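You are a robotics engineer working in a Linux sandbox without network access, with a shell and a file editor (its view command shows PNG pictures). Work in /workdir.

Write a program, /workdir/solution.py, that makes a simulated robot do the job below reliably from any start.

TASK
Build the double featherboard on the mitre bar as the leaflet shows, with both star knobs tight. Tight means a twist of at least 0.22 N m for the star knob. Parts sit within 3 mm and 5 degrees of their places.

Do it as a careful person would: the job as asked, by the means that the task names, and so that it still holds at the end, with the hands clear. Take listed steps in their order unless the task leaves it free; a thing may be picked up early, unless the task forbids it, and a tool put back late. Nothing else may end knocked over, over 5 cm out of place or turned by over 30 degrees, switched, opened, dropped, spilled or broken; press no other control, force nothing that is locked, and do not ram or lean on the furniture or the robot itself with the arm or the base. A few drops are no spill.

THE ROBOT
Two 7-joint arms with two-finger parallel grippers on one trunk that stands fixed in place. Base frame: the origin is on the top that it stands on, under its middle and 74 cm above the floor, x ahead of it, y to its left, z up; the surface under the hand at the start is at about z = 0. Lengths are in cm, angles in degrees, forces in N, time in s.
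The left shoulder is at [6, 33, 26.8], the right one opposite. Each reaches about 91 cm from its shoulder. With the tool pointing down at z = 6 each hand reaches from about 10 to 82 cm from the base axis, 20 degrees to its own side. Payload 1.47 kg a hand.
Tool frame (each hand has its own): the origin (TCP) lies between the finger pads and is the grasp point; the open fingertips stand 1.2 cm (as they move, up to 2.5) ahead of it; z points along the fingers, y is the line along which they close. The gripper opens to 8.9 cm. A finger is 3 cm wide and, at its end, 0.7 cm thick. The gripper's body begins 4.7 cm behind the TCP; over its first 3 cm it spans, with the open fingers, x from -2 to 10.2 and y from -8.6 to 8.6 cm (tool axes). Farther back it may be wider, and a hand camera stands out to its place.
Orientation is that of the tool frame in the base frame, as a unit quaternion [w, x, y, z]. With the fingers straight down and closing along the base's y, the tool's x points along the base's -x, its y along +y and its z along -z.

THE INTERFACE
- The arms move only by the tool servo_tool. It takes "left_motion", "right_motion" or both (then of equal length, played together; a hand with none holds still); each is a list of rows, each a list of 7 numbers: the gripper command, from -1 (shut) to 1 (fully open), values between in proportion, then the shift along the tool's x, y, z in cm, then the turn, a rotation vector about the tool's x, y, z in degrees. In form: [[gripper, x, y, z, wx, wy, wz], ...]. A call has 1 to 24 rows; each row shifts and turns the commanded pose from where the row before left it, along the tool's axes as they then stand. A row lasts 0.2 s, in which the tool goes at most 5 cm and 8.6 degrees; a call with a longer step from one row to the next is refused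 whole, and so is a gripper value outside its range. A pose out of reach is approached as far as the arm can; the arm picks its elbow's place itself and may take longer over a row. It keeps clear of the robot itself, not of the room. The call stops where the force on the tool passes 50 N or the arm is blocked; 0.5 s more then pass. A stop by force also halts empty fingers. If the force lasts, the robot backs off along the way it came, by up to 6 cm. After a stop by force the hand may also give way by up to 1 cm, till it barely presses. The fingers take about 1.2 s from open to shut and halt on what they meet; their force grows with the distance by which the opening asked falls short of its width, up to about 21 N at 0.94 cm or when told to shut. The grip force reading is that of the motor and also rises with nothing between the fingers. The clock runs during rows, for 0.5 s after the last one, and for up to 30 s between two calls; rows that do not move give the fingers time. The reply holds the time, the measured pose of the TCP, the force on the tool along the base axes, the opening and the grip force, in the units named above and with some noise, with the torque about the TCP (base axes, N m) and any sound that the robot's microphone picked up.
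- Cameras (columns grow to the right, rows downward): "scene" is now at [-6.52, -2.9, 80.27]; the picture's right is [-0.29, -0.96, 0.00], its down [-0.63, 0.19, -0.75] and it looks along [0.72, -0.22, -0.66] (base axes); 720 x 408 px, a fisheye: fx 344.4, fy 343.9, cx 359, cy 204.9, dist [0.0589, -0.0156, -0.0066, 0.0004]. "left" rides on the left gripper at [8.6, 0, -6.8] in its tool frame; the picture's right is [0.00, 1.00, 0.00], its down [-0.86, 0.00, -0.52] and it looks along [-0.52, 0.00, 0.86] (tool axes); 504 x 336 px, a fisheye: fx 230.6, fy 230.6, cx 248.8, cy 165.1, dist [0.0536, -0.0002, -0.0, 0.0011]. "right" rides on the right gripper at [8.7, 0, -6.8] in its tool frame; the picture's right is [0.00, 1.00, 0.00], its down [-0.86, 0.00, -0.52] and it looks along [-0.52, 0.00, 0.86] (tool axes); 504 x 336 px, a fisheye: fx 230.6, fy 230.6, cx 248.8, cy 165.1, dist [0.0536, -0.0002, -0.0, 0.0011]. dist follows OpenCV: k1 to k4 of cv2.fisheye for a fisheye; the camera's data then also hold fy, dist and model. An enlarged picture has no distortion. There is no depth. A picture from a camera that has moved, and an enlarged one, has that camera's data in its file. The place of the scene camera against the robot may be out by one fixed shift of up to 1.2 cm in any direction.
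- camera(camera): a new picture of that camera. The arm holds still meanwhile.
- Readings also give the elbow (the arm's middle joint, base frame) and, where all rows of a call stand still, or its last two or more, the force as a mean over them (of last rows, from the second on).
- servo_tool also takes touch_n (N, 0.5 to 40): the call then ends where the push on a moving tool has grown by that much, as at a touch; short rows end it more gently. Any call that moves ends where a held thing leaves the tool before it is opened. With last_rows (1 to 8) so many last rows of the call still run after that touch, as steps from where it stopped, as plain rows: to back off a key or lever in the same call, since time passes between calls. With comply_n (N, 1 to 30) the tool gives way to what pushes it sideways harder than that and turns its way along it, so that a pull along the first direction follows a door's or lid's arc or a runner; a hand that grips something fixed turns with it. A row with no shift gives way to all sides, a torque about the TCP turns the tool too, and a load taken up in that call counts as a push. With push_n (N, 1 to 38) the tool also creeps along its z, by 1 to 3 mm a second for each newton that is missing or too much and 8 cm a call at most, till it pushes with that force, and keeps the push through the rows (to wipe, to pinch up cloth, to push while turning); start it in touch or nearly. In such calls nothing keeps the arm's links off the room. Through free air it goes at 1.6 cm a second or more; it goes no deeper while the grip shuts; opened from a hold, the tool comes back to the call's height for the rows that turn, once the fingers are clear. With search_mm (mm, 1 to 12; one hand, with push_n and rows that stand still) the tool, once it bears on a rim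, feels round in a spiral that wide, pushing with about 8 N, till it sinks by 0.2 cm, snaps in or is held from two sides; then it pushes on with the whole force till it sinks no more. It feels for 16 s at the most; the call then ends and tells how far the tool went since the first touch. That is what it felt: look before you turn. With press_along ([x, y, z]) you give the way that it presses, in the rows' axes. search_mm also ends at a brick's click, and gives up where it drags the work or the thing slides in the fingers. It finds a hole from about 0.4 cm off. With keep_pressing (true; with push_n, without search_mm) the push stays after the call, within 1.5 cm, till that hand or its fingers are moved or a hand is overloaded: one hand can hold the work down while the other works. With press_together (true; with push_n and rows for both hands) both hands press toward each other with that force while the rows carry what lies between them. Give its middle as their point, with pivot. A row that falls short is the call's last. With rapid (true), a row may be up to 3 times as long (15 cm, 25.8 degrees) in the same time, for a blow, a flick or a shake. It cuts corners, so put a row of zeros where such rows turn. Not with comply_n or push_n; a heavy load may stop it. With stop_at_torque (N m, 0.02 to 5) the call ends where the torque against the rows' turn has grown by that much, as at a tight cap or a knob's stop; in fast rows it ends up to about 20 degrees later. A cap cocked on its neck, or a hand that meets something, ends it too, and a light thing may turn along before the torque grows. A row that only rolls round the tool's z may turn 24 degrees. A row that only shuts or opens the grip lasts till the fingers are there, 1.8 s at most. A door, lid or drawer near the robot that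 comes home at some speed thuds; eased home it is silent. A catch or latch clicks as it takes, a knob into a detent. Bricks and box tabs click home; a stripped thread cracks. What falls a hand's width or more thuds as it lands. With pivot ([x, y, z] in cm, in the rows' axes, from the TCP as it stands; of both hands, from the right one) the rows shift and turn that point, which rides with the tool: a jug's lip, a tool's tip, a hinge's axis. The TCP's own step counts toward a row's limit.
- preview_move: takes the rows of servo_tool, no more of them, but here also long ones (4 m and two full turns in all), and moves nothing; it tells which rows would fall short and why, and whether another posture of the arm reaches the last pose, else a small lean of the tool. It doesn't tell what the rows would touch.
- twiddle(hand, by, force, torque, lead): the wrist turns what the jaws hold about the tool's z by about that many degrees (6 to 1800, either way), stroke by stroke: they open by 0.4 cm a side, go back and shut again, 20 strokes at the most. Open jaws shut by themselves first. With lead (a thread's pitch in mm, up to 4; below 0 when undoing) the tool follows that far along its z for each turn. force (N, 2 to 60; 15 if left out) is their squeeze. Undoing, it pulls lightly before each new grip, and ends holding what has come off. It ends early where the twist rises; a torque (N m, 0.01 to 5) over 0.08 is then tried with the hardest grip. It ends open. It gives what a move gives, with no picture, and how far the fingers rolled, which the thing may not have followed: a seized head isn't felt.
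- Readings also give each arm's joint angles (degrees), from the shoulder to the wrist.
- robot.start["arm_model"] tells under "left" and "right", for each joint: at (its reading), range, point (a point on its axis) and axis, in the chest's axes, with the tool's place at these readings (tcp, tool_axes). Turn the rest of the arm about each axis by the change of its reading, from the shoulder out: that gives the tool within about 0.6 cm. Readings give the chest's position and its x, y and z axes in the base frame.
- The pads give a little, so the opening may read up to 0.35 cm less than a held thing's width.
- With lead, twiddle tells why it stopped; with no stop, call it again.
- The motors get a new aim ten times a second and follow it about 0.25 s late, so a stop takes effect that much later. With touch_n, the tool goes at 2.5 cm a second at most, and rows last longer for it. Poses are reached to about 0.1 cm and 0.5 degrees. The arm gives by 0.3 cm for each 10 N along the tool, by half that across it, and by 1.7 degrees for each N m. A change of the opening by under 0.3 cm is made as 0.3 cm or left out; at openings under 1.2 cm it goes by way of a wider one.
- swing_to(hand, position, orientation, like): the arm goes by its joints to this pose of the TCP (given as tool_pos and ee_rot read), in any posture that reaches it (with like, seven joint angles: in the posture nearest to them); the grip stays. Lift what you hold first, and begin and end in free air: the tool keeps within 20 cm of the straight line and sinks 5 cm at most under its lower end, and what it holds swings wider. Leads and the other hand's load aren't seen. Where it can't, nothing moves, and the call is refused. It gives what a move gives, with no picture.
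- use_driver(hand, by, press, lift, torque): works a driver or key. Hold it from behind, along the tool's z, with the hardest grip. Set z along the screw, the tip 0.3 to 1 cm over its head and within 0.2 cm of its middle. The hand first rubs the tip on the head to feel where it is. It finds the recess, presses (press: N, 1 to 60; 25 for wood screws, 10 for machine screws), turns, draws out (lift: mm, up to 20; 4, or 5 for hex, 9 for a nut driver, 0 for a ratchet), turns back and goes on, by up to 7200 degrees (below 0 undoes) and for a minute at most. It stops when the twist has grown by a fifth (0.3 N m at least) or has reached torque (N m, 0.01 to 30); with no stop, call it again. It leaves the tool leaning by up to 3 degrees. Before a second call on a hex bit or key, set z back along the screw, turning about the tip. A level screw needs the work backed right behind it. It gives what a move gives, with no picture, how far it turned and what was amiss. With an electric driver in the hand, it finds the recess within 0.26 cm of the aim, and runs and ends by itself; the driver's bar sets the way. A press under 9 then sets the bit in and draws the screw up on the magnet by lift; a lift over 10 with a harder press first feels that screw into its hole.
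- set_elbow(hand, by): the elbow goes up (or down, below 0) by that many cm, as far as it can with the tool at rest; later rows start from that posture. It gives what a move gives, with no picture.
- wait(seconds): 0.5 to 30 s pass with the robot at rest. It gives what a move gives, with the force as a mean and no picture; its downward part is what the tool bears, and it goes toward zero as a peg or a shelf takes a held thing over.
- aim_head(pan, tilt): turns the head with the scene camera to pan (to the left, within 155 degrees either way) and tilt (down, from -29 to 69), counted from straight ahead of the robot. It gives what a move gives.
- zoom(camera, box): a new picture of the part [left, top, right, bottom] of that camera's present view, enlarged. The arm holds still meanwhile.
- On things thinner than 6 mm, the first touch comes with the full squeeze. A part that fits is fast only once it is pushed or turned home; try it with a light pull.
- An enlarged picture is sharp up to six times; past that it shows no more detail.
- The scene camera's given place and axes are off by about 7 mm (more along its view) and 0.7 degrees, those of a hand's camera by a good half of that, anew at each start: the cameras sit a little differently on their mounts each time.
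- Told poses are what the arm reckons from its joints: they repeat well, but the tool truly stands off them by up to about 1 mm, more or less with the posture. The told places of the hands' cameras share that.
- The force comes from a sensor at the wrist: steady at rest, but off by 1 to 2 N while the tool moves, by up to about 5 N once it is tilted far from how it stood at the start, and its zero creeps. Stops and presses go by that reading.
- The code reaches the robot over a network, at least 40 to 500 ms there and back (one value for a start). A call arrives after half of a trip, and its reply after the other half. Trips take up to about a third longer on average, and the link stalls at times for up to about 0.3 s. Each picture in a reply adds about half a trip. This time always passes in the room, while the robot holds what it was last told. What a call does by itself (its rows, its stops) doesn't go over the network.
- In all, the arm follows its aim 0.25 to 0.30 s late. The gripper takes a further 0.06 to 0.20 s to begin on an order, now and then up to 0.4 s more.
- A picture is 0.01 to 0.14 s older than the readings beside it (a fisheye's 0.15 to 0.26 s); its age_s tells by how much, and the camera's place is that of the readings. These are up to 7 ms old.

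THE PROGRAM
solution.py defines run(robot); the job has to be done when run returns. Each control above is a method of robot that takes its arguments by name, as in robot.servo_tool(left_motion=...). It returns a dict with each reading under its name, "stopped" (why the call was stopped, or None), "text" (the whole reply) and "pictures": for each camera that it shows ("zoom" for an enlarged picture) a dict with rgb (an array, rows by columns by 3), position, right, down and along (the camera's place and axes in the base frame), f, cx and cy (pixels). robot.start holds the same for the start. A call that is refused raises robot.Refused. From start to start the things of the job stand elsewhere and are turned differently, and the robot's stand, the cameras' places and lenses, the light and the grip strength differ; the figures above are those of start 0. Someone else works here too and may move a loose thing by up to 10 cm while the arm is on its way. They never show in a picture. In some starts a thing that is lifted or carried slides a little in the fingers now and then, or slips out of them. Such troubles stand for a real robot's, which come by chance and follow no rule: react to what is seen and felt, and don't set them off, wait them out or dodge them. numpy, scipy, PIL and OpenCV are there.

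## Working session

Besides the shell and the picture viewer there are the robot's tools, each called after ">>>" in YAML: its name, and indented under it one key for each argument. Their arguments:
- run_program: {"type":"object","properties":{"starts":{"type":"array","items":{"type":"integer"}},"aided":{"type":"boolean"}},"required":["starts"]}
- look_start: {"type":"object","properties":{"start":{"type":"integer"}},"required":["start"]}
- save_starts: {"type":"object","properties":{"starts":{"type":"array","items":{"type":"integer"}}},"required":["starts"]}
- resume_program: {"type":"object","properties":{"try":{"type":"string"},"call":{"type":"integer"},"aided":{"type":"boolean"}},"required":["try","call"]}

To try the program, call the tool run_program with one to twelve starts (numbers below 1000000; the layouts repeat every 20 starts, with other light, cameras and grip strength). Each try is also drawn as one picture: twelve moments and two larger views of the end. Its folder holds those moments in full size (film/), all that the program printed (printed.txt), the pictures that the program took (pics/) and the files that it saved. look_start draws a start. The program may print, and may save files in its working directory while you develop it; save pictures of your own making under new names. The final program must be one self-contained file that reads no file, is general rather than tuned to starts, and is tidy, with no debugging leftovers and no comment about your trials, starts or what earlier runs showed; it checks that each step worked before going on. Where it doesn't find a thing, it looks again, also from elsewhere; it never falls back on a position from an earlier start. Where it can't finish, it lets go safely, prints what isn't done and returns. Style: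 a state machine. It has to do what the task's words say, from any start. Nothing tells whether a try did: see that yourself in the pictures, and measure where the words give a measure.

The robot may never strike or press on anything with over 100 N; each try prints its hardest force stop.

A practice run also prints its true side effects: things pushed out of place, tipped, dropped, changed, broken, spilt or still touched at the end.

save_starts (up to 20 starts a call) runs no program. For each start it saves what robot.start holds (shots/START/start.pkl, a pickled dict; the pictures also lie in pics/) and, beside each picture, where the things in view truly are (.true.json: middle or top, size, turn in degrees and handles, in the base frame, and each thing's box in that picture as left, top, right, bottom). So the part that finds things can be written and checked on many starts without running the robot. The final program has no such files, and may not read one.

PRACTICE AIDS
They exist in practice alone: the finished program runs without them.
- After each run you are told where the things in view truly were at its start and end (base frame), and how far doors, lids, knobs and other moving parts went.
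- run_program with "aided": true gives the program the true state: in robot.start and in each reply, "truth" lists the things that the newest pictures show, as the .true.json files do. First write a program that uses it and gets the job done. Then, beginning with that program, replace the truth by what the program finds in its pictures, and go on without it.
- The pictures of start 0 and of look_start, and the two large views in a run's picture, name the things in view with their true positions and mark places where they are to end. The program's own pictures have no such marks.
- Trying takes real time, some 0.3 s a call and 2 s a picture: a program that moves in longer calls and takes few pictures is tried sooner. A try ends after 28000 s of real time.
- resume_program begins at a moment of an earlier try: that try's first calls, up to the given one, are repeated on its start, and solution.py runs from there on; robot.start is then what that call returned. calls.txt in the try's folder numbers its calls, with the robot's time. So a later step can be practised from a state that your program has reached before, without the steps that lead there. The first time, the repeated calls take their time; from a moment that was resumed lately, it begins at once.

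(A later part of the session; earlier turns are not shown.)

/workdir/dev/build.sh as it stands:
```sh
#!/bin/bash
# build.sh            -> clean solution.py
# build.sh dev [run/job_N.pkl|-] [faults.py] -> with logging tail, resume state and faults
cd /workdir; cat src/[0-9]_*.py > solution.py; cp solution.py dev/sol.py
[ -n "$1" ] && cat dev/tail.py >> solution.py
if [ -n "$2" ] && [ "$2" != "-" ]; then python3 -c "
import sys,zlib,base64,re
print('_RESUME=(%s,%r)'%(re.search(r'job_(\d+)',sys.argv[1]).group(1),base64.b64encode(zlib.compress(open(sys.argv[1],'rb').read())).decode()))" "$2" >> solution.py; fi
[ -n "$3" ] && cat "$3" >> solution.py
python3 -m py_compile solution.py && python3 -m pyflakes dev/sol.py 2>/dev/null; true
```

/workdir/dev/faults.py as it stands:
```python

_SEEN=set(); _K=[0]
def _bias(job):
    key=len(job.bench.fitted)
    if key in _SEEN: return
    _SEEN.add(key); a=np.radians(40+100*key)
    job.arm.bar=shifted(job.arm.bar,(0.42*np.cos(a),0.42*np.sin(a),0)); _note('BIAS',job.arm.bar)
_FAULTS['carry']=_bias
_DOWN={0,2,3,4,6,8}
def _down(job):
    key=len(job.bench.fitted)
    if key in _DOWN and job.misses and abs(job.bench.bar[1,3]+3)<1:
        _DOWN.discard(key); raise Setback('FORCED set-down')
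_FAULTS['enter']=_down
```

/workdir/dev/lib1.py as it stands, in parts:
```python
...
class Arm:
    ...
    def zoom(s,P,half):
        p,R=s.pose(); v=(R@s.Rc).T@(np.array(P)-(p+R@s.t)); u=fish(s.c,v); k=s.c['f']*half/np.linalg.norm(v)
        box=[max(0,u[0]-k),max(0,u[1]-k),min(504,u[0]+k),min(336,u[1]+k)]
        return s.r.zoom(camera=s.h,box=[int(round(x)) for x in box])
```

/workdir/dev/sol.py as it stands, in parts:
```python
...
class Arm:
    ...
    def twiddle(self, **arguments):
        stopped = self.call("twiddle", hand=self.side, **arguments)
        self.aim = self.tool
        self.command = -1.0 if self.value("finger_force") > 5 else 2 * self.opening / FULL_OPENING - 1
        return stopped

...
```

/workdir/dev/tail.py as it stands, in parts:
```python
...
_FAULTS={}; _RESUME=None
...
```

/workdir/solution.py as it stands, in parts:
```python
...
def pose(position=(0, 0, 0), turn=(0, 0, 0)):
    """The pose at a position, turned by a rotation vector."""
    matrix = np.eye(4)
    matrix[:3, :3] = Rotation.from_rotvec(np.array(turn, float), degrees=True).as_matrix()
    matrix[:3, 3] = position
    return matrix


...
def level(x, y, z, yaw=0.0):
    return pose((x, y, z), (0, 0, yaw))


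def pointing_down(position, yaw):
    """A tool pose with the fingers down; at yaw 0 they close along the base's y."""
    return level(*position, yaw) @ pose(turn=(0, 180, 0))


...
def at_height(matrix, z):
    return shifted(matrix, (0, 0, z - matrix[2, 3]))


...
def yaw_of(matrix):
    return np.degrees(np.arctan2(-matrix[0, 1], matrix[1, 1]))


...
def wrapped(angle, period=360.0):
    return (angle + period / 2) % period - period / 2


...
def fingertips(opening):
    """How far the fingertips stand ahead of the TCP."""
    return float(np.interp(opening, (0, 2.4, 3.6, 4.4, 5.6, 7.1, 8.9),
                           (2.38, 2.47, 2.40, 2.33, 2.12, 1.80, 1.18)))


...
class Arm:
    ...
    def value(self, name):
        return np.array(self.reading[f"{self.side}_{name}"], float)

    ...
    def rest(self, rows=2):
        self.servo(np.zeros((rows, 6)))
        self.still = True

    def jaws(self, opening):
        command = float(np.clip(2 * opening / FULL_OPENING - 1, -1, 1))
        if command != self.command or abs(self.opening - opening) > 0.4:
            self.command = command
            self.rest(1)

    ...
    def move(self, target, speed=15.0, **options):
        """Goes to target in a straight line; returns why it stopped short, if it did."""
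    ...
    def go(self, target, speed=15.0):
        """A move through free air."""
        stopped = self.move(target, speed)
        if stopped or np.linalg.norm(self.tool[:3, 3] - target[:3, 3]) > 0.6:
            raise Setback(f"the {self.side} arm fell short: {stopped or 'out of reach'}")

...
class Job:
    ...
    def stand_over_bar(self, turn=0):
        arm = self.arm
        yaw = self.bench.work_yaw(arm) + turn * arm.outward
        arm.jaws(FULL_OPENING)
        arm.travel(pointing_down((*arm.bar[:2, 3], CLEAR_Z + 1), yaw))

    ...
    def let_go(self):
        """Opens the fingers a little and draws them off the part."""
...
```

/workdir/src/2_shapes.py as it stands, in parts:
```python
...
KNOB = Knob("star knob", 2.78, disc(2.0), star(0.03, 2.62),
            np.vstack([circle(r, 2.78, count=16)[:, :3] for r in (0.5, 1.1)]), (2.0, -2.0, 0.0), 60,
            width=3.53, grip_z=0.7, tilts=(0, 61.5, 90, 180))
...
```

View /workdir/runs/064_start8512/film.png

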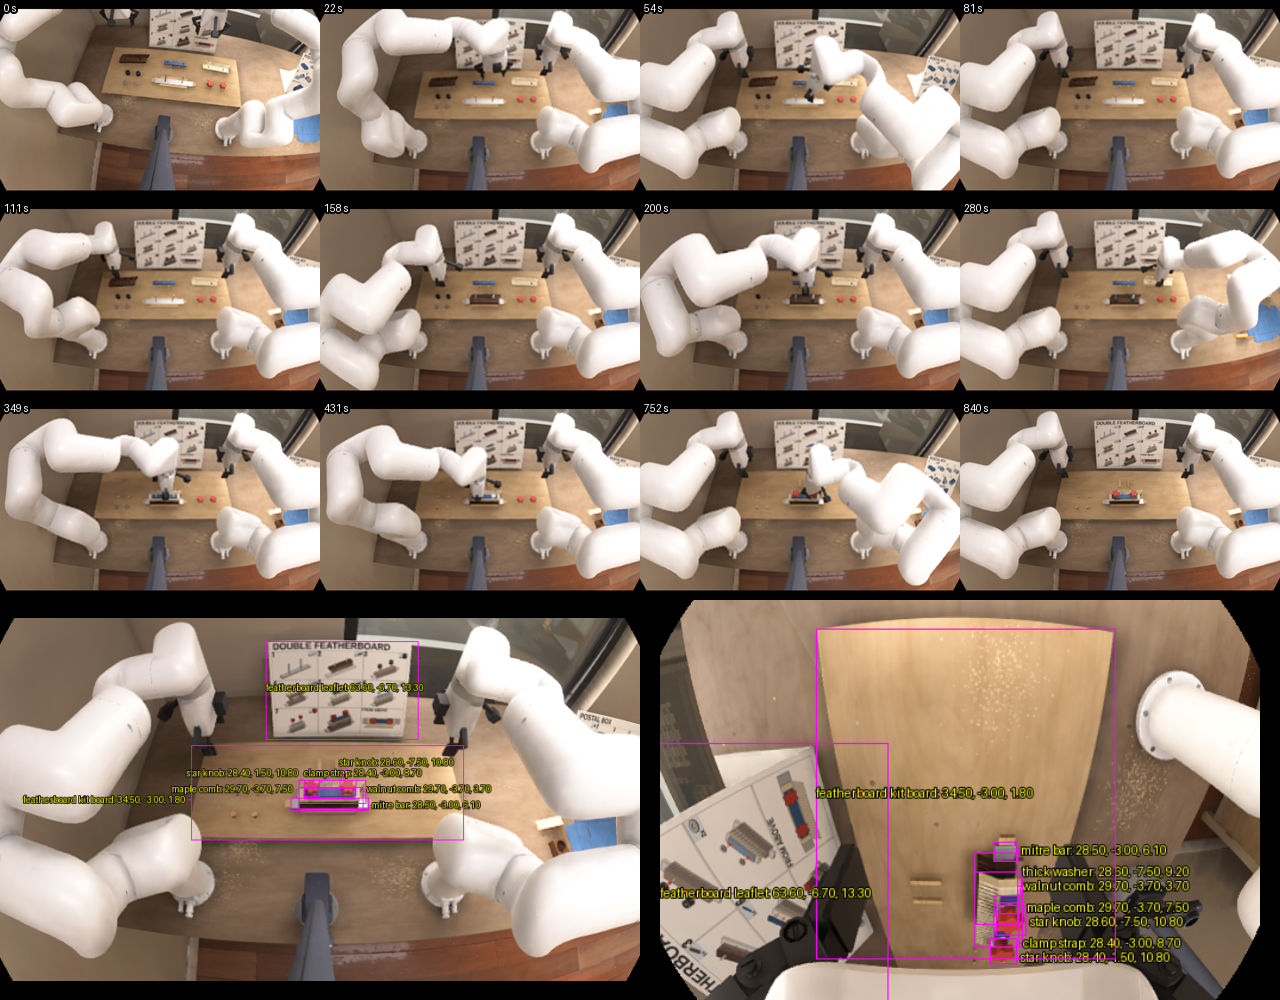

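```bash
cd /workdir; cat dev/f_torque.py; cat dev/tail.py; cat dev/f_res.py; ls runs | tail -30; cat runs/020*/printed.txt | tail -60
```

```text
def _test(j):
    for a in j.arms: a.reading=j.robot.start; a.aim=a.tool
    arm=j.arms[1]; j.arm=arm
    for y in (4.5,-4.5):
        place=arm.bar@pose((0,y,7.43))
        j.stand_over_bar()
        knob=fitted_place(arm.look(apply(place,KNOB.hull),0.8),KNOB,place).place
        yaw=yaw_of(arm.aim)+wrapped(yaw_of(knob)+90-yaw_of(arm.aim),60)
        tool=pointing_down((*knob[:2,3],place[2,3]+KNOB.grip_z+fingertips(KNOB.width)),yaw)
        arm.jaws(KNOB.width+1.2); arm.go(at_height(tool,16)); arm.move(tool,2.0,touch_n=4.0); arm.jaws(0); arm.rest(4)
        y0=yaw_of(arm.tool); out=[]
        for i in range(12):
            arm.move(arm.aim@pose(turn=(0,0,1.5)),1); arm.rest(3)
            out.append('%.1f:%.2f'%(wrapped(y0-yaw_of(arm.tool)),arm.value('wrist_torque')[2]))
            if abs(arm.value('wrist_torque')[2])>0.45: break
        _print(y,'w',arm.opening,' '.join(out))
        j.let_go(); j.stand_over_bar()
        k2=fitted_place(arm.look(apply(place,KNOB.hull),0.8),KNOB,place).place
        _print('yaw before/after',round(yaw_of(knob),1),round(yaw_of(k2),1))
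    return j.finish
_FAULTS['choose']=_test


# ======== DEV ONLY
import pickle as _pk, io as _io, zlib as _z, base64 as _b64, time as _time
def _fmt(x):
    if isinstance(x,np.ndarray) and x.shape==(4,4):
        r=turn_of(x) if x[2,2]>-0.3 else turn_of(pose(turn=(0,180,0))@x)
        return '<%.2f %.2f %.2f|%.1f %.1f %.1f>'%(*x[:3,3],*r)
    if isinstance(x,Sighting): return '%s%s m%.2f t%.2f'%(x.kind.name[:6]+'~'*(_KINDS.index(x.kind)>6),_fmt(x.place),x.match,x.tint)
    if isinstance(x,(float,np.floating)): return '%.2f'%x
    if isinstance(x,(list,tuple,np.ndarray)): return '['+' '.join(_fmt(v) for v in x)+']'
    return str(x).replace('\n',' | ')
_LOG=open('log.txt','w'); _STATE=[]; _N=[0]; _J=[None]; _print=print
def _note(*things):
    j=_J[0]
    _print('  #%d'%_N[0],*[_fmt(t) for t in things],file=_LOG,flush=True)
    _STATE.append((_N[0],[(t.kind.name,t.place,t.match) if isinstance(t,Sighting) else _fmt(t) if isinstance(t,list) else t for t in things],{a.side:(a.mount,a.camera,a.bar) for a in j.arms},j.arm and j.arm.side))
    _pk.dump(_STATE,open('state.pkl','wb'))
Job.note=lambda self,*t:_note(*t)
def print(*a,**k):
    _print('#%d'%_N[0],*a,file=_LOG,flush=True)
    if not str(a[0]).endswith('fitted'): _print(*[str(x)[:110] for x in a])
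_KINDS=[BAR,WALNUT,MAPLE,STRAP,SPACER,WASHER,KNOB,WALNUT.forms[1],MAPLE.forms[1]]
def _enc(o):
    if isinstance(o,Kind): return ('@k',_KINDS.index(o))
    if isinstance(o,_Spy): return ('@r',)
    if isinstance(o,np.ndarray): return ('@z',o.shape) if o.size>20000 else ('@a',o.tolist())
    if isinstance(o,(np.floating,np.integer)): return o.item()
    if isinstance(o,dict): return ('@d',[(_enc(k),_enc(v)) for k,v in o.items() if k not in('truth','image','smooth','field','setbacks')])
    if isinstance(o,(list,tuple)): return [_enc(v) for v in o]
    if isinstance(o,Arm) and _enc.seen.get(id(o)): return ('@arm',o.side)
    if type(o).__name__ in ('Job','Arm','Head','Bench','View','Step','Sighting','Grasp'):
        _enc.seen[id(o)]=1; return ('@o',type(o).__name__,_enc(o.__dict__))
    return o
def _dec(o,robot,arms):
    if isinstance(o,list): return [_dec(v,robot,arms) for v in o]
    if not isinstance(o,tuple): return o
    if o[0]=='@k': return _KINDS[o[1]]
    if o[0]=='@r': return robot
    if o[0]=='@z': return np.zeros(o[1],np.uint8)
    if o[0]=='@a': return np.array(o[1])
    if o[0]=='@d': return {_dec(k,robot,arms):_dec(v,robot,arms) for k,v in o[1]}
    if o[0]=='@arm': return arms[o[1]]
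    x=object.__new__(globals()[o[1]]); x.__dict__.update(_dec(o[2],robot,arms))
    if o[1]=='Arm': arms[x.side]=x
    return x
def _wrap(owner,name,after):
    f=getattr(owner,name) if owner else globals()[name]
    def g(*a,**k):
        r=f(*a,**k); after(r,*a,**k); return r
    g.__name__=name
    if owner: setattr(owner,name,g)
    else: globals()[name]=g
_wrap(Bench,'loose_in',lambda r,*a,**k:_note('loose',k or '',r))
_wrap(Bench,'grasp_for',lambda r,*a:_note('grasp_for',r.tool,r.opening) if r and tilt_of(r.tool)<178 else None)
_wrap(Bench,'rest_for',lambda r,*a:_note('rest_for',r))
_wrap(None,'resting_place',lambda r,v,kind,g,f:_note('resting',r,[outline_match(x,kind,r) for x in v]))
_wrap(None,'fitted_place',lambda r,v,kind,p,sl:_note('verify',inverse(p)@r.place,r.match,'absent:',[_fp(v,s.kind,_J[0].arm.bar@s.place).match for s in _J[0].bench.todo[1:2]]))
_fp=lambda v,k,p,f=fitted_place.__closure__:[c.cell_contents for c in f if getattr(c.cell_contents,'__name__','')=='fitted_place'][0](v,k,p,0)
_wrap(None,'held_place',lambda r,v,kind,*a:_note('held',_J[0].grip,shifted(r.place,-_J[0].sight_error),r.match,kind.name[:6],'ref' if a[-1]>0.05 else ''))
_wrap(Job,'sees_studs',lambda r,j,st:_note('studs',j.arm.bar,r,st,_M[0]))
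_M=[0]
_wrap(None,'best_fit',lambda r,*a:_M.__setitem__(0,r.match))
_wrap(Job,'sink_to',lambda r,j,*a:_note('sunk',j.held()[2,3],'seat',BOARD_TOP+j.step.seat,r,j.arm.value('ft_force')))
_wrap(Job,'calibrate',lambda r,j:_note('calibrated',j.arm.bar,j.arm.mount))
_wrap(Job,'tighten',lambda r,j:_note('tight',j.turned))
def _state(name):
    f=getattr(Job,name)
    def g(self):
        if name=='choose':
            _enc.seen={}; _pk.dump(_enc(self),open('job_%d.pkl'%_N[0],'wb'))
        _print('#%d'%_N[0],'>',name,self.bench.todo and self.kind.name if name=='choose' else '',file=_LOG,flush=True)
        hook=_FAULTS.get(name)
        return (hook and hook(self)) or f(self)
    g.__name__=name; setattr(Job,name,g)
for _n in 'find_bar survey choose search approach grasp carry enter miss sight_stud lower start_thread tighten verify push_out turn_over set_down recover finish give_up'.split(): _state(_n)
class _Spy:
    def __init__(s,r): s._r=r; s.start=r.start; s.Refused=r.Refused; s.elbow=0; s.f=open('trace.txt','w')
    def __getattr__(s,n):
        def f(**k):
            r=getattr(s._r,n)(**k); _N[0]+=1
            if 'left_elbow' in r:
                h=k.get('hand') or ('left' if 'left_motion' in k else 'right')
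                s.elbow=max(s.elbow,r['left_elbow'][1]) if _N[0]>8 else 0
                _print(_N[0],n,h,r['t'],r[h+'_tool_pos'],'F',r[h+'_ft_force'],'T',r[h+'_wrist_torque'],'w',r[h+'_gripper_width'],'e',r[h+'_elbow'][1],'j4',r[h+'_joint angles'][3],'j7',r[h+'_joint angles'][6],'g',r[h+'_finger_force'],(r['stopped'] or '')[:160],[l[:200] for l in r['text'].split('\n') if not l.startswith(('t:','left_','right_','chest','head pan','stopped')) and 'joints allow' not in l] or '',file=s.f,flush=True)
            else: _print(_N[0],n,k,file=s.f,flush=True)
            if 'truth' in r and n=='zoom': _print('   truth',[(t['name'],t['centre'],t['yaw'],t['tilt']) for t in r['truth'] if 'board' not in t['name']],file=s.f,flush=True)
            return r
        return f
_FAULTS={}; _RESUME=None
def run(robot):
    s=_Spy(robot)
    if _RESUME:
        _N[0]=_RESUME[0]; j=_dec(_pk.loads(_z.decompress(_b64.b64decode(_RESUME[1]))),s,{}); Job.find_bar=Job.choose
        for a in j.arms: a.__dict__.setdefault('bumps',0)
        j.setbacks=(Setback,s.Refused)
        j.bench.__dict__.update({k:v for k,v in Bench().__dict__.items() if k not in j.bench.__dict__})
    else: j=Job(s)
    _J[0]=j; j.run(); print('max left elbow y',s.elbow)

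# resume at the end of a run, with the job as it was at an earlier choose
_FIRST=[True]; _STOP_AT=[None]
def _reset(j):
    if _FIRST[0]:
        _FIRST[0]=False; _STOP_AT[0]=len(j.bench.fitted)+1
        for a in j.arms:
            a.command=1.0; a.rest(); a.aim=a.tool
        j.arm=j.arms[1]
        return j.survey
    return j.finish if len(j.bench.fitted)>=_STOP_AT[0] else None
_FAULTS['choose']=_reset
059_start7700
059_start7703
059_start7706
059_start7708
059_start7714
059_start7716
060_start7705
060_start7706
060_start7711
060_start7716
061_start7711
062_start7711
063_start7800
063_start7802
063_start7803
063_start7807
063_start7808
063_start7810
063_start7814
063_start7817
064_start8500
064_start8501
064_start8503
064_start8505
064_start8507
064_start8508
064_start8512
064_start8514
064_start8516
064_start8519
4.5 w 3.52 1.1:0.17 2.6:0.32 4.1:0.34 5.7:0.38 6.7:0.37 8.7:0.50
yaw before/after 16.2 8.6
-4.5 w 3.55 0.7:0.33 2.3:0.34 3.6:0.35 5.0:0.37 6.5:0.40 8.0:0.40 9.4:0.44 10.8:0.45 12.4:0.52
yaw before/after 13.1 1.5
the featherboard is built
max left elbow y 26.32
```

```bash
cd /workdir; cat > dev/f_torque2.py <<'EOF'
def _test(j):
    for a in j.arms: a.reading=j.robot.start; a.command=1.0; a.rest(); a.aim=a.tool
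    arm=j.arms[1]; j.arm=arm
    for x,y,kyaw in ((28.6,-7.5,87+90),(28.4,1.5,106+90)):
        j.stand_over_bar()
        place=level(x,y,9.43,kyaw)
        yaw=yaw_of(arm.aim)+wrapped(kyaw+90-yaw_of(arm.aim),60)
        tool=pointing_down((x,y,place[2,3]+KNOB.grip_z+fingertips(KNOB.width)),yaw)
        arm.jaws(KNOB.width+1.2); arm.go(at_height(tool,16)); arm.move(tool,2.0,touch_n=4.0); arm.jaws(0); arm.rest(4)
        y0=yaw_of(arm.tool); out=[]
        for i in range(8):
            arm.move(arm.aim@pose(turn=(0,0,1.0)),1); arm.rest(3)
            out.append('%.1f:%.2f'%(wrapped(y0-yaw_of(arm.tool)),arm.value('wrist_torque')[2]))
            if abs(arm.value('wrist_torque')[2])>0.7: break
        _print(y,'w',arm.opening,' '.join(out))
        j.let_go(); j.stand_over_bar()
    return j.finish
_FAULTS['choose']=_test
EOF
ls runs/063_start7810/job_*.pkl; grep -n "KNOB = " -A6 src/2_shapes.py; P=$(ls -v runs/063_start7810/job_*.pkl | tail -1); dev/build.sh dev $P dev/f_torque2.py
```

```text
runs/063_start7810/job_113.pkl
runs/063_start7810/job_129.pkl
runs/063_start7810/job_163.pkl
runs/063_start7810/job_195.pkl
runs/063_start7810/job_233.pkl
runs/063_start7810/job_239.pkl
runs/063_start7810/job_258.pkl
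runs/063_start7810/job_292.pkl
runs/063_start7810/job_331.pkl
runs/063_start7810/job_365.pkl
runs/063_start7810/job_401.pkl
runs/063_start7810/job_437.pkl
runs/063_start7810/job_47.pkl
runs/063_start7810/job_474.pkl
runs/063_start7810/job_524.pkl
runs/063_start7810/job_83.pkl
217:KNOB = Knob("star knob", 2.78, disc(2.0), star(0.03, 2.62),
218-            np.vstack([circle(r, 2.78, count=16)[:, :3] for r in (0.5, 1.1)]), (2.0, -2.0, 0.0), 60,
219-            width=3.53, grip_z=0.7, tilts=(0, 61.5, 90, 180))
220-
221-
222-def stud_tips(covered, studs):
223-    """What shows of the studs over a stack of that height."""
```

>>> resume_program:
  try: "064_start8512"
  call: 371
  aided: true

```text
start 8512: the program crashed; ended at 840 s after 0 calls; force stops 0; side effects: none; picture: runs/065_start8512/film.png
truly, at the start (base frame, cm): walnut comb middle [41.7, 21.3, 2.8], turned -86.0 degrees; maple comb middle [41.7, -27.8, 2.8], turned -93.0 degrees; clamp strap middle [40.5, -3.0, 3.2], turned -90.0 degrees; spacer middle [31.5, 17.0, 3.1], turned -90.0 degrees; thick washer middle [25.0, 17.0, 3.3], turned -90.0 degrees; spacer middle [31.5, 23.0, 3.1], turned -90.0 degrees; thick washer middle [25.0, 23.0, 3.3], turned -90.0 degrees; star knob middle [29.5, -23.0, 3.4], turned -90.0 degrees; star knob middle [29.5, -30.5, 3.4], turned -90.0 degrees; featherboard leaflet middle [63.6, -6.7, 13.3], turned -89.0 degrees; featherboard kit board middle [34.5, -3.0, 1.8], turned -90.0 degrees; mitre bar middle [28.5, -3.0, 6.1], turned -90.0 degrees
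truly, at the end (base frame, cm): walnut comb middle [29.7, -3.7, 3.7], turned -89.0 degrees; maple comb middle [29.7, -3.7, 7.5], turned -89.0 degrees; clamp strap middle [28.4, -3.0, 8.7], turned -89.0 degrees; spacer middle [28.6, -7.5, 5.6], turned -89.0 degrees; thick washer middle [28.6, -7.5, 9.2], turned -86.0 degrees; spacer middle [28.4, 1.5, 5.6], turned -89.0 degrees; thick washer middle [28.4, 1.4, 9.2], turned -87.0 degrees; star knob middle [28.4, 1.5, 10.8], turned 106.0 degrees; star knob middle [28.6, -7.5, 10.8], turned 87.0 degrees; mitre bar middle [28.5, -3.0, 6.1], turned -89.0 degrees; featherboard kit board middle [34.5, -3.0, 1.8], turned -90.0 degrees; featherboard leaflet middle [63.6, -6.7, 13.3], turned -89.0 degrees
Traceback (most recent call last):
  File "solution.py", line 1971, in run
    _J[0]=j; j.run(); print('max left elbow y',s.elbow)
             ~~~~~^^
  File "solution.py", line 1342, in run
    state = state()
  File "solution.py", line 1946, in g
    return (hook and hook(self)) or f(self)
                     ~~~~^^^^^^
  File "solution.py", line 1974, in _test
    for a in j.arms: a.reading=j.robot.start; a.command=1.0; a.rest(); a.aim=a.tool
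                               ^^^^^^^
AttributeError: 'Job' object has no attribute 'robot'
```

```bash
cd /workdir; sed -i 's/a.reading=j.robot.start; //' dev/f_torque2.py; P=$(ls -v runs/063_start7810/job_*.pkl | tail -1); dev/build.sh dev $P dev/f_torque2.py
```

```text
(no output)
```

>>> resume_program:
  try: "064_start8512"
  call: 371
  aided: true

```text
start 8512: the program ran to its end; ended at 914 s after 58 calls; force stops 0; side effects: none; picture: runs/066_start8512/film.png
truly, at the start (base frame, cm): walnut comb middle [41.7, 21.3, 2.8], turned -86.0 degrees; maple comb middle [41.7, -27.8, 2.8], turned -93.0 degrees; clamp strap middle [40.5, -3.0, 3.2], turned -90.0 degrees; spacer middle [31.5, 17.0, 3.1], turned -90.0 degrees; thick washer middle [25.0, 17.0, 3.3], turned -90.0 degrees; spacer middle [31.5, 23.0, 3.1], turned -90.0 degrees; thick washer middle [25.0, 23.0, 3.3], turned -90.0 degrees; star knob middle [29.5, -23.0, 3.4], turned -90.0 degrees; star knob middle [29.5, -30.5, 3.4], turned -90.0 degrees; featherboard leaflet middle [63.6, -6.7, 13.3], turned -89.0 degrees; featherboard kit board middle [34.5, -3.0, 1.8], turned -90.0 degrees; mitre bar middle [28.5, -3.0, 6.1], turned -90.0 degrees
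truly, at the end (base frame, cm): walnut comb middle [29.7, -3.7, 3.7], turned -90.0 degrees; maple comb middle [29.7, -3.7, 7.5], turned -91.0 degrees; clamp strap middle [28.4, -2.9, 8.7], turned -91.0 degrees; thick washer middle [28.5, -7.4, 9.2], turned -88.0 degrees; thick washer middle [28.5, 1.5, 9.2], turned -89.0 degrees; star knob middle [28.6, 1.5, 10.8], turned 99.0 degrees; star knob middle [28.4, -7.5, 10.8], turned 80.0 degrees; mitre bar middle [28.5, -3.0, 6.1], turned -91.0 degrees; featherboard kit board middle [34.5, -3.0, 1.8], turned -90.0 degrees; featherboard leaflet middle [63.6, -6.7, 13.3], turned -89.0 degrees
-7.5 w 3.52 0.7:0.11 1.2:0.25 2.2:0.42 3.1:0.35 4.1:0.40 4.9:0.28 6.0:0.37 7.1:0.54
1.5 w 3.52 0.5:0.35 1.6:0.25 2.2:0.35 3.3:0.25 4.3:0.43 5.4:0.37 6.3:0.31 7.3:0.26
the featherboard is built
max left elbow y 25.91
```

```bash
cd /workdir; cat > dev/f_torque3.py <<'EOF'
def _test(j):
    for a in j.arms: a.command=1.0; a.rest(); a.aim=a.tool
    arm=j.arms[1]; j.arm=arm
    for x,y,kyaw in ((28.4,1.5,106+90),(28.5,-7.5,87+90)):
        j.stand_over_bar()
        place=level(x,y,9.43,kyaw)
        yaw=yaw_of(arm.aim)+wrapped(kyaw+90-yaw_of(arm.aim),60)
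        tool=pointing_down((x,y,place[2,3]+KNOB.grip_z+fingertips(KNOB.width)),yaw)
        arm.jaws(KNOB.width+1.2); arm.go(at_height(tool,16)); arm.move(tool,2.0,touch_n=4.0); arm.rest(4)
        _print('zero',arm.value('wrist_torque'))
        arm.jaws(0); arm.rest(4)
        y0=yaw_of(arm.tool)
        for sign,n in ((-1,12),(1,30)):
            out=[]
            for i in range(n):
                arm.move(arm.aim@pose(turn=(0,0,3.0*sign)),1)
                t=[]
                for k in range(2): arm.rest(2); t.append(arm.value('wrist_torque')[2])
                out.append('%.0f:%.2f/%.2f'%(wrapped(y0-yaw_of(arm.tool)),*t))
                if abs(np.mean(t))>0.9 or 'crack' in arm.reading['text']: break
            _print(y,'w',arm.opening,' '.join(out))
        j.let_go(); j.stand_over_bar()
    return j.finish
_FAULTS['choose']=_test
EOF
P=$(ls -v runs/063_start7810/job_*.pkl | tail -1); dev/build.sh dev $P dev/f_torque3.py
```

```text
(no output)
```

>>> resume_program:
  try: "064_start8512"
  call: 371
  aided: true

```text
start 8512: the program ran to its end; ended at 1144 s after 284 calls; force stops 0; side effects: none; picture: runs/067_start8512/film.png
truly, at the start (base frame, cm): walnut comb middle [41.7, 21.3, 2.8], turned -86.0 degrees; maple comb middle [41.7, -27.8, 2.8], turned -93.0 degrees; clamp strap middle [40.5, -3.0, 3.2], turned -90.0 degrees; spacer middle [31.5, 17.0, 3.1], turned -90.0 degrees; thick washer middle [25.0, 17.0, 3.3], turned -90.0 degrees; spacer middle [31.5, 23.0, 3.1], turned -90.0 degrees; thick washer middle [25.0, 23.0, 3.3], turned -90.0 degrees; star knob middle [29.5, -23.0, 3.4], turned -90.0 degrees; star knob middle [29.5, -30.5, 3.4], turned -90.0 degrees; featherboard leaflet middle [63.6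, -6.7, 13.3], turned -89.0 degrees; featherboard kit board middle [34.5, -3.0, 1.8], turned -90.0 degrees; mitre bar middle [28.5, -3.0, 6.1], turned -90.0 degrees
truly, at the end (base frame, cm): walnut comb middle [29.7, -3.8, 3.7], turned -90.0 degrees; maple comb middle [29.7, -3.8, 7.5], turned -91.0 degrees; clamp strap middle [28.4, -3.0, 8.7], turned -91.0 degrees; thick washer middle [28.5, -7.5, 9.2], turned -88.0 degrees; thick washer middle [28.5, 1.4, 9.2], turned -89.0 degrees; star knob middle [28.6, 1.5, 10.8], turned 72.0 degrees; star knob middle [28.4, -7.5, 10.8], turned 56.0 degrees; mitre bar middle [28.5, -3.0, 6.1], turned -91.0 degrees; featherboard kit board middle [34.5, -3.0, 1.8], turned -90.0 degrees; featherboard leaflet middle [63.6, -6.7, 13.3], turned -89.0 degrees
zero [ 0.   -0.02  0.  ]
1.5 w 3.52 -3:-0.14/-0.09 -6:-0.16/-0.09 -9:-0.20/-0.11 -12:-0.14/-0.09 -15:-0.08/-0.06 -17:-0.10/-0.06 -21:-0.06/-0.05 -24:-0.05/-0.05 -27:-0.06/-0.05 -29:-0.04/-0.04 -33:-0.04/-0.03 -36:-0.04/-0.03
1.5 w 3.92 -33:0.06/0.04 -30:0.05/0.05 -27:0.07/0.06 -24:0.08/0.06 -21:0.10/0.08 -18:0.09/0.08 -15:0.13/0.09 -12:0.14/0.10 -9:0.18/0.12 -6:0.23/0.19 -3:0.26/0.19 -0:0.26/0.20 3:0.29/0.13 6:0.48/0.37 9:0.33/0.30 12:0.65/0.41 14:0.60/0.52 17:0.53/0.36 20:0.59/0.40 23:0.75/0.64 26:0.64/0.60 29:0.85/0.53 32:0.87/0.71 35:0.79/0.66 38:0.88/0.53 41:0.79/0.64 44:0.92/0.68 47:0.76/0.71 50:0.77/0.53 53:0.71/0.62
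zero [0.02 0.03 0.  ]
-7.5 w 3.52 -3:-0.30/-0.19 -6:-0.20/-0.15 -9:-0.22/-0.12 -12:-0.32/-0.17 -15:-0.13/-0.08 -18:-0.11/-0.08 -21:-0.09/-0.06 -24:-0.08/-0.06 -27:-0.06/-0.04 -30:-0.06/-0.06 -33:-0.04/-0.04 -36:-0.06/-0.05
-7.5 w 3.96 -33:0.06/0.04 -30:0.05/0.05 -27:0.08/0.06 -24:0.05/0.04 -21:0.10/0.08 -18:0.13/0.09 -15:0.16/0.10 -12:0.16/0.11 -9:0.24/0.17 -6:0.25/0.16 -3:0.29/0.23 -1:0.29/0.19 3:0.36/0.37 6:0.57/0.18 8:0.39/0.44 11:0.65/0.40 14:0.42/0.25 17:0.56/0.37 20:0.62/0.50 23:0.76/0.55 26:0.75/0.51 29:0.75/0.67 32:0.85/0.67 35:0.83/0.67 38:0.79/0.65 41:0.66/0.50 44:0.71/0.60 47:0.60/0.48 50:0.58/0.47 53:0.70/0.47
the featherboard is built
max left elbow y 25.9
```

```bash
cd /workdir; cat > dev/f_torque4.py <<'EOF'
def _test(j):
    for a in j.arms: a.command=1.0; a.rest(); a.aim=a.tool
    arm=j.arms[1]; j.arm=arm
    for (x,y,kyaw),seq in (((28.4,1.5,106+90),((30,0.5),(30,0.5),(30,0.7),(60,1.5))),((28.5,-7.5,87+90),((-200,None),(1080,0.5),(1080,1.5)))):
        j.stand_over_bar()
        place=level(x,y,9.43,kyaw)
        yaw=yaw_of(arm.aim)+wrapped(kyaw+90-yaw_of(arm.aim),60)
        tool=pointing_down((x,y,place[2,3]+KNOB.grip_z+fingertips(KNOB.width)),yaw)
        arm.jaws(KNOB.width+1.2); arm.go(at_height(tool,16)); arm.move(tool,2.0,touch_n=4.0)
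        for by,tq in seq:
            t0=arm.reading['t']
            s=arm.twiddle(by=by,lead=1.25*np.sign(by),**({'torque':tq} if tq else {})); r=arm.reading
            tr=arm.robot.zoom(camera='scene',box=[200,100,500,350])['truth']
            _print(y,by,tq,'|',s,'|',r.get('fingers rolled'),'dt %.0f'%(r['t']-t0),[l[:200] for l in r['text'].split('\n') if not l.startswith(('t:','left_','right_','chest','head pan','stopped','fingers rolled')) and 'joints allow' not in l],[(round(t['centre'][1]),t['yaw']) for t in tr if t['name'] in('star knob','mitre bar')])
        j.let_go(); j.stand_over_bar()
    return j.finish
_FAULTS['choose']=_test
EOF
P=$(ls -v runs/063_start7810/job_*.pkl | tail -1); dev/build.sh dev $P dev/f_torque4.py; grep -h twiddle runs/063_start7810/trace.txt | cut -c1-600
```

```text
514 twiddle right 1112.5 [28.45, 1.46, 12.88] F [0.3, 0.1, -0.1] T [-0.03, 0.04, 0.01] w 5.2 e -28.91 j4 137.6 j7 137.2 g 0.1  ['fingers rolled: 880.0', 'strokes: 6']
515 twiddle right 1184.6 [28.53, 1.4, 12.66] F [-0.2, -0.1, 0.0] T [0.0, -0.03, 0.01] w 5.2 e -29.2 j4 137.6 j7 70.7 g 0.1 the twist at the wrist rose to the torque asked for ['fingers rolled: 873.0', 'strokes: 7']
556 twiddle right 1320.2 [28.62, -7.56, 12.97] F [0.1, 0.2, -0.1] T [-0.04, 0.01, 0.01] w 5.2 e -24.79 j4 149.2 j7 170.8 g 0.1  ['fingers rolled: 950.0', 'strokes: 6']
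557 twiddle right 1391.8 [28.52, -7.63, 12.9] F [0.2, 0.3, 0.0] T [-0.06, 0.03, 0.02] w 5.24 e -31.8 j4 151.8 j7 53.7 g 0.2 the twist at the wrist rose to the torque asked for ['fingers rolled: 799.0', 'strokes: 7']
```

>>> resume_program:
  try: "064_start8512"
  call: 371
  aided: true

```text
start 8512: the program ran to its end; ended at 1049 s after 38 calls; force stops 0; side effects: none; picture: runs/068_start8512/film.png
truly, at the start (base frame, cm): walnut comb middle [41.7, 21.3, 2.8], turned -86.0 degrees; maple comb middle [41.7, -27.8, 2.8], turned -93.0 degrees; clamp strap middle [40.5, -3.0, 3.2], turned -90.0 degrees; spacer middle [31.5, 17.0, 3.1], turned -90.0 degrees; thick washer middle [25.0, 17.0, 3.3], turned -90.0 degrees; spacer middle [31.5, 23.0, 3.1], turned -90.0 degrees; thick washer middle [25.0, 23.0, 3.3], turned -90.0 degrees; star knob middle [29.5, -23.0, 3.4], turned -90.0 degrees; star knob middle [29.5, -30.5, 3.4], turned -90.0 degrees; featherboard leaflet middle [63.6, -6.7, 13.3], turned -89.0 degrees; featherboard kit board middle [34.5, -3.0, 1.8], turned -90.0 degrees; mitre bar middle [28.5, -3.0, 6.1], turned -90.0 degrees
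truly, at the end (base frame, cm): walnut comb middle [29.7, -3.8, 3.7], turned -89.0 degrees; maple comb middle [29.6, -3.8, 7.5], turned -90.0 degrees; clamp strap middle [28.4, -3.0, 8.7], turned -90.0 degrees; spacer middle [28.5, -7.5, 5.6], turned -89.0 degrees; thick washer middle [28.5, -7.5, 9.2], turned -87.0 degrees; spacer middle [28.4, 1.5, 5.6], turned -90.0 degrees; thick washer middle [28.4, 1.4, 9.2], turned -88.0 degrees; star knob middle [28.4, 1.4, 10.8], turned 76.0 degrees; star knob middle [28.5, -7.6, 10.8], turned 55.0 degrees; mitre bar middle [28.5, -3.1, 6.1], turned -90.0 degrees; featherboard kit board middle [34.5, -3.0, 1.8], turned -90.0 degrees; featherboard leaflet middle [63.6, -6.7, 13.3], turned -89.0 degrees
1.5 30 0.5 | the twist at the wrist rose to the torque asked for | 1.0 dt 13 ['strokes: 2'] [(2, 98.0), (-8, 87.0), (-3, -89.0)]
1.5 30 0.5 | the twist at the wrist rose to the torque asked for | 1.0 dt 13 ['strokes: 2'] [(1, 92.0), (-8, 87.0), (-3, -89.0)]
1.5 30 0.7 | the twist at the wrist rose to the torque asked for | 1.0 dt 13 ['strokes: 2'] [(1, 84.0), (-8, 87.0), (-3, -89.0)]
1.5 60 1.5 | None | 60.0 dt 8 ['strokes: 1'] [(1, 75.0), (-8, 86.0), (-3, -91.0)]
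-7.5 -200 None | None | -200.0 dt 32 ['strokes: 4'] [(1, 77.0), (-8, -73.0), (-3, -89.0)]
-7.5 1080 0.5 | the twist at the wrist rose to the torque asked for | 186.0 dt 18 ['strokes: 3'] [(2, 77.0), (-8, 78.0), (-3, -89.0)]
-7.5 1080 1.5 | it turns too hard, or the strokes slip, at about 1.17 N m | 608.0 dt 75 ['strokes: 5'] [(1, 76.0), (-8, 55.0), (-3, -90.0)]
the featherboard is built
max left elbow y 25.91
```

```bash
cd /workdir; cat dev/ed.py; cat src/2_shapes.py
```

```text
def sub(path, pairs):
    path='/workdir/src/'+path
    s=open(path).read()
    for a,b in pairs:
        assert s.count(a)==1,(a,s.count(a))
        s=s.replace(a,b)
    open(path,'w').write(s)
def between(path,a,b,new):
    path='/workdir/src/'+path
    s=open(path).read(); assert s.count(a)==1,a; i=s.index(a); j=s.index(b,i); open(path,'w').write(s[:i]+new+s[j:])
# ---------------------------------------------------------------- the kit
# A part's origin is the middle of its underside, between its holes; y runs along the
# bar and x toward the combs' teeth.

BOARD_TOP = 2.0
BAR_THICKNESS = 0.93
STUD_TOP = 8.23
STUD_TIP = BOARD_TOP + STUD_TOP
STUD_RADIUS = 0.4
STUDS = (-4.5, 4.5)


def segment(a, b, gap=0.2):
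    """Points along a straight edge, each followed by the edge's direction."""
    a, b = np.array(a, float), np.array(b, float)
    count = max(1, round(np.linalg.norm(b - a) / gap))
    share = (np.arange(count)[:, None] + 0.5) / count
    return np.hstack([a + share * (b - a), np.tile(unit(b - a), (count, 1))])


def polygon(corners, z, gap=0.2):
    return np.vstack([segment((*a, z), (*b, z), gap)
                      for a, b in zip(corners, corners[1:] + corners[:1])])


def rectangle(half_x, half_y):
    return [(-half_x, -half_y), (half_x, -half_y), (half_x, half_y), (-half_x, half_y)]


def circle(radius, z, y=0.0, count=32):
    angle = np.arange(count) * 2 * np.pi / count
    cos, sin, zero = np.cos(angle), np.sin(angle), np.zeros(count)
    return np.column_stack([radius * cos, y + radius * sin, zero + z, -sin, cos, zero])


def star_radius(angle):
    return 1.7 + 0.29 * np.cos(6 * angle)


def star(inset, z, count=96):
    """The rim of a knob's star; one of its lobes points along y."""
    angle = np.arange(count) * 2 * np.pi / count
    radius = star_radius(angle)
    points = np.column_stack([radius * np.sin(angle), radius * np.cos(angle), np.full(count, z)])
    along = unit(np.roll(points, -1, 0) - np.roll(points, 1, 0))
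    return np.hstack([points - inset * np.cross(UP, along), along])


def cylinder_edges(y, radius, low, high, eye, foot=False):
    """The two flanks of an upright cylinder as seen from eye, and the near half of its foot."""
    offset = eye[:2] - (0.0, y)
    toward = np.arctan2(offset[1], offset[0])
    spread = np.arccos(min(1.0, radius / max(np.linalg.norm(offset), 1e-9)))
    edges = []
    for angle in (toward - spread, toward + spread):
        base = (radius * np.cos(angle), y + radius * np.sin(angle))
        edges.append(segment((*base, low), (*base, high), 0.12))
    if foot:
        rim = circle(radius, low, y, 48)
        edges.append(rim[(rim[:, :2] - (0.0, y)) @ unit(offset) > radius * np.cos(spread)])
    return np.vstack(edges)


@dataclass(eq=False)
class Kind:
    """What one kind of part looks like and how it is held."""
    name: str
    height: float
    outline: list                # corners of the footprint
    top: np.ndarray              # edges that show from any side above
    face: np.ndarray             # points on the top face
    tint: tuple                  # weights on log red, green, blue: high on the part, low round it
    period: float                # turn after which it looks the same; 0 for a round part
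    cylinders: tuple = ()        # y, radius, low, high and whether the foot shows
    width: float = 0.0           # between the fingers
    grip_x: float = 0.0          # middle of the grip
    grip_z: float = 0.0          # fingertips over the underside
    rests: tuple = (0.0,)        # heights over the board at which it is laid out
    stand: tuple = ()            # outlines of what it is laid out on
    tilts: tuple = (0,)          # tilts in which it may come to rest after a fall
    reversible: bool = False     # fits either way up

    def edges(self, eye):
        top = self.top
        if eye[2] < self.height and not self.long:
            top = top[(top[:, :2] @ eye[:2] > 0) & (np.hypot(top[:, 0], top[:, 1]) > 1)]
        return np.vstack([top] + [cylinder_edges(*c[:4], eye, *c[4:]) for c in self.cylinders])

    @cached_property
    def radius(self):
        return float(np.linalg.norm(self.outline, axis=1).max())

    @property
    def long(self):
        return self.radius > 3

    @cached_property
    def hull(self):
        return np.vstack([polygon(self.outline, z, 0.4)[:, :3] for z in (0.0, self.height)])

    @cached_property
    def solid(self):
        """Points on the hull and all over the top."""
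        steps = np.arange(-self.radius, self.radius, 0.5)
        top = [(x, y, self.height) for x, y in product(steps, steps) if self.covers(x, y)]
        return np.vstack([self.hull, top])

    @cached_property
    def middle(self):
        return np.array([self.grip_x, 0.0, self.height / 2])

    @cached_property
    def surround(self):
        """Points a little outside of the footprint, at the height of the top face."""
        rim = polygon(self.outline, self.face[0, 2], 0.5)
        return rim[:, :3] + 0.9 * np.cross(rim[:, 3:], UP)

    @cached_property
    def forms(self):
        """The kind itself and, for a comb, its mirror image, which is how it looks upside down."""
        if self.period < 360:
            return [self]
        outline = [(x, -y) for x, y in self.outline[::-1]]
        return [self, replace(self, outline=outline, top=self.top * (1, -1, 1, 1, -1, 1))]

    def covers(self, x, y):
        return cv2.pointPolygonTest(np.float32(self.outline), (x, y), False) > 0

    def resembles(self, other):
        return abs(self.radius - other.radius) < 0.3

    def lowest(self, place):
        return float(apply(place, self.hull)[:, 2].min())


class Knob(Kind):
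    """Its edges are rounded, so only its silhouette is crisp."""
    HUB_RADIUS, HUB_HEIGHT, FILLET = 1.0, 1.4, 0.3

    def outside(self, points):
        """About how far the points lie outside of the knob; below zero inside."""
        x, y, z = np.moveaxis(points, -1, 0)
        radius, angle = np.hypot(x, y), np.arctan2(x, y)
        side = (radius - star_radius(angle)) / np.hypot(1, np.sin(6 * angle))
        side = np.maximum(side + self.FILLET, 0)
        top = np.maximum(z - self.height + self.FILLET, 0)
        return np.minimum(np.maximum(np.hypot(side, top) - self.FILLET, self.HUB_HEIGHT - z),
                          np.maximum(radius - self.HUB_RADIUS, np.maximum(-z, z - 2.0)))

    @cached_property
    def rims(self):
        fillet = [star(self.FILLET * (1 - np.cos(angle)), self.height - self.FILLET * (1 - np.sin(angle)))
                  for angle in np.radians((10, 35, 60, 85))]
        return np.vstack(fillet + [star(0, self.HUB_HEIGHT), circle(self.HUB_RADIUS, 0, count=48)])

    @cached_property
    def hull(self):
        return self.rims[::2, :3]

    def edges(self, eye):
        rim = star(0, 0, 384)
        facing = np.cross(rim[:, 3:], rim[:, :3] - eye)[:, 2] > 0
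        flanks = [segment((x, y, self.HUB_HEIGHT), (x, y, self.height - self.FILLET), 0.15)
                  for x, y in rim[facing != np.roll(facing, 1), :2]]
        edges = np.vstack([self.rims, cylinder_edges(0, self.HUB_RADIUS, 0, self.HUB_HEIGHT, eye), *flanks])
        steps = 4.0 * np.linspace(-1, 1, 60) * np.abs(np.linspace(-1, 1, 60))
        rays = edges[:, None, :3] + steps[:, None] * unit(edges[:, :3] - eye)[:, None]
        return edges[self.outside(rays).min(1) > -0.01]


def disc(radius):
    return [tuple(point) for point in circle(radius, 0.0, count=12)[:, :2]]


def strip(half_y, xs, z):
    return np.array([(x, y, z) for x in xs for y in np.linspace(-half_y, half_y, 24)
                     if abs(abs(y) - STUDS[1]) > 0.7])


def comb(name, tint):
    corners = [(-1.6, 8.0), (-1.6, -8.0)]
    for start in np.linspace(-8.0, 7.58, 21):
        corners += [(1.4, start), (4.0, start - 1.6), (4.0, start - 1.18), (1.4, start + 0.42)]
    teeth = polygon(corners, 1.6, 0.6)
    body = polygon([(1.4, 8.0), (-1.6, 8.0), (-1.6, -8.0), (1.4, -8.0)], 1.6, 0.12)
    top = [teeth[teeth[:, 0] > 1.39], body[body[:, 0] < 1.39]]
    top += [circle(0.465, 1.6, y, 48) for y in STUDS]
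    outline = [(-1.6, -8.0), (1.4, -8.0), (4.0, -9.6), (4.0, 6.4), (1.4, 8.0), (-1.6, 8.0)]
    return Kind(name, 1.6, outline, np.vstack(top), strip(7.5, (-1.0, 0.0, 0.9), 1.6), tint, 360,
                width=5.6, grip_x=1.2, grip_z=0.15)


BAR = Kind("mitre bar", STUD_TOP, rectangle(1.5, 10.5),
           np.vstack([polygon(rectangle(1.47, 10.47), BAR_THICKNESS - 0.04, 0.25)]
                     + [circle(0.3, STUD_TOP, y) for y in STUDS]),
           strip(10.0, (-1.0, 1.0), BAR_THICKNESS), (-2.5, 0.0, 2.5), 180,
           cylinders=tuple((y, STUD_RADIUS, 1.4, STUD_TOP - 0.2) for y in STUDS))
CRADLE = replace(BAR, height=BAR_THICKNESS, outline=rectangle(2.9, 12.0))
WALNUT = comb("walnut comb", (-0.3, -1.0, -0.3))
MAPLE = comb("maple comb", (0.0, 1.0, 1.5))
STRAP = Kind("clamp strap", 0.8, rectangle(1.2, 6.5),
             np.vstack([polygon(rectangle(1.19, 6.49), 0.8, 0.15)]
                       + [circle(0.465, 0.8, y, 40) for y in STUDS]),
             strip(6.0, (-0.7, 0.0, 0.7), 0.8), (-1.0, 0.0, 1.0), 180, width=2.4, grip_z=-0.3,
             rests=(0.8, 0.0), reversible=True,
             stand=tuple(polygon([(x, y + side) for x, y in rectangle(2.2, 0.4)], 0.0)
                         for side in (-2.6, 2.6)))
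SPACER = Kind("spacer", 2.2, disc(1.3),
              np.vstack([circle(1.25, 2.2, count=64), circle(0.455, 2.2, count=40)]),
              circle(0.85, 2.2)[:, :3], (0.0, -0.8, -0.6), 0, ((0.0, 1.3, 0.05, 2.1, True),),
              width=2.6, grip_z=0.3, stand=(circle(0.35, 1.5),), tilts=(0, 90), reversible=True)
WASHER = Kind("thick washer", 0.3, disc(1.2),
              np.vstack([circle(1.15, 0.3, count=64), circle(0.445, 0.3, count=40)]),
              circle(0.8, 0.3)[:, :3], (-2.6, 0.4, 3.4), 0, ((0.0, 1.2, 0.03, 0.25, True),),
              width=2.4, grip_z=-0.4, rests=(1.2, 0.0), stand=(circle(0.7, 0.0),), tilts=(0, 25),
              reversible=True)
KNOB = Knob("star knob", 2.78, disc(2.0), star(0.03, 2.62),
            np.vstack([circle(r, 2.78, count=16)[:, :3] for r in (0.5, 1.1)]), (2.0, -2.0, 0.0), 60,
            width=3.53, grip_z=0.7, tilts=(0, 61.5, 90, 180))


def stud_tips(covered, studs):
    """What shows of the studs over a stack of that height."""
    low = min(covered + 0.15, STUD_TOP - 0.5)
    return replace(BAR, top=np.vstack([circle(0.3, STUD_TOP, y, 48) for y in studs]),
                   cylinders=tuple((y, STUD_RADIUS - 0.01, low, STUD_TOP - 0.2) for y in studs))


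@dataclass
class Step:
    """One part of the leaflet: seat is its underside over the bar's, y its place along the bar."""
    kind: Kind
    seat: float
    y: float

    @property
    def place(self):
        return pose((0, self.y, self.seat))


def leaflet_steps():
    steps, seat = [], BAR_THICKNESS
    for kind, places in ((WALNUT, (0.0,)), (SPACER, STUDS), (MAPLE, (0.0,)), (STRAP, (0.0,)),
                         (WASHER, STUDS), (KNOB, STUDS)):
        steps += [Step(kind, seat, y) for y in places]
        seat += kind.height
    return steps
```

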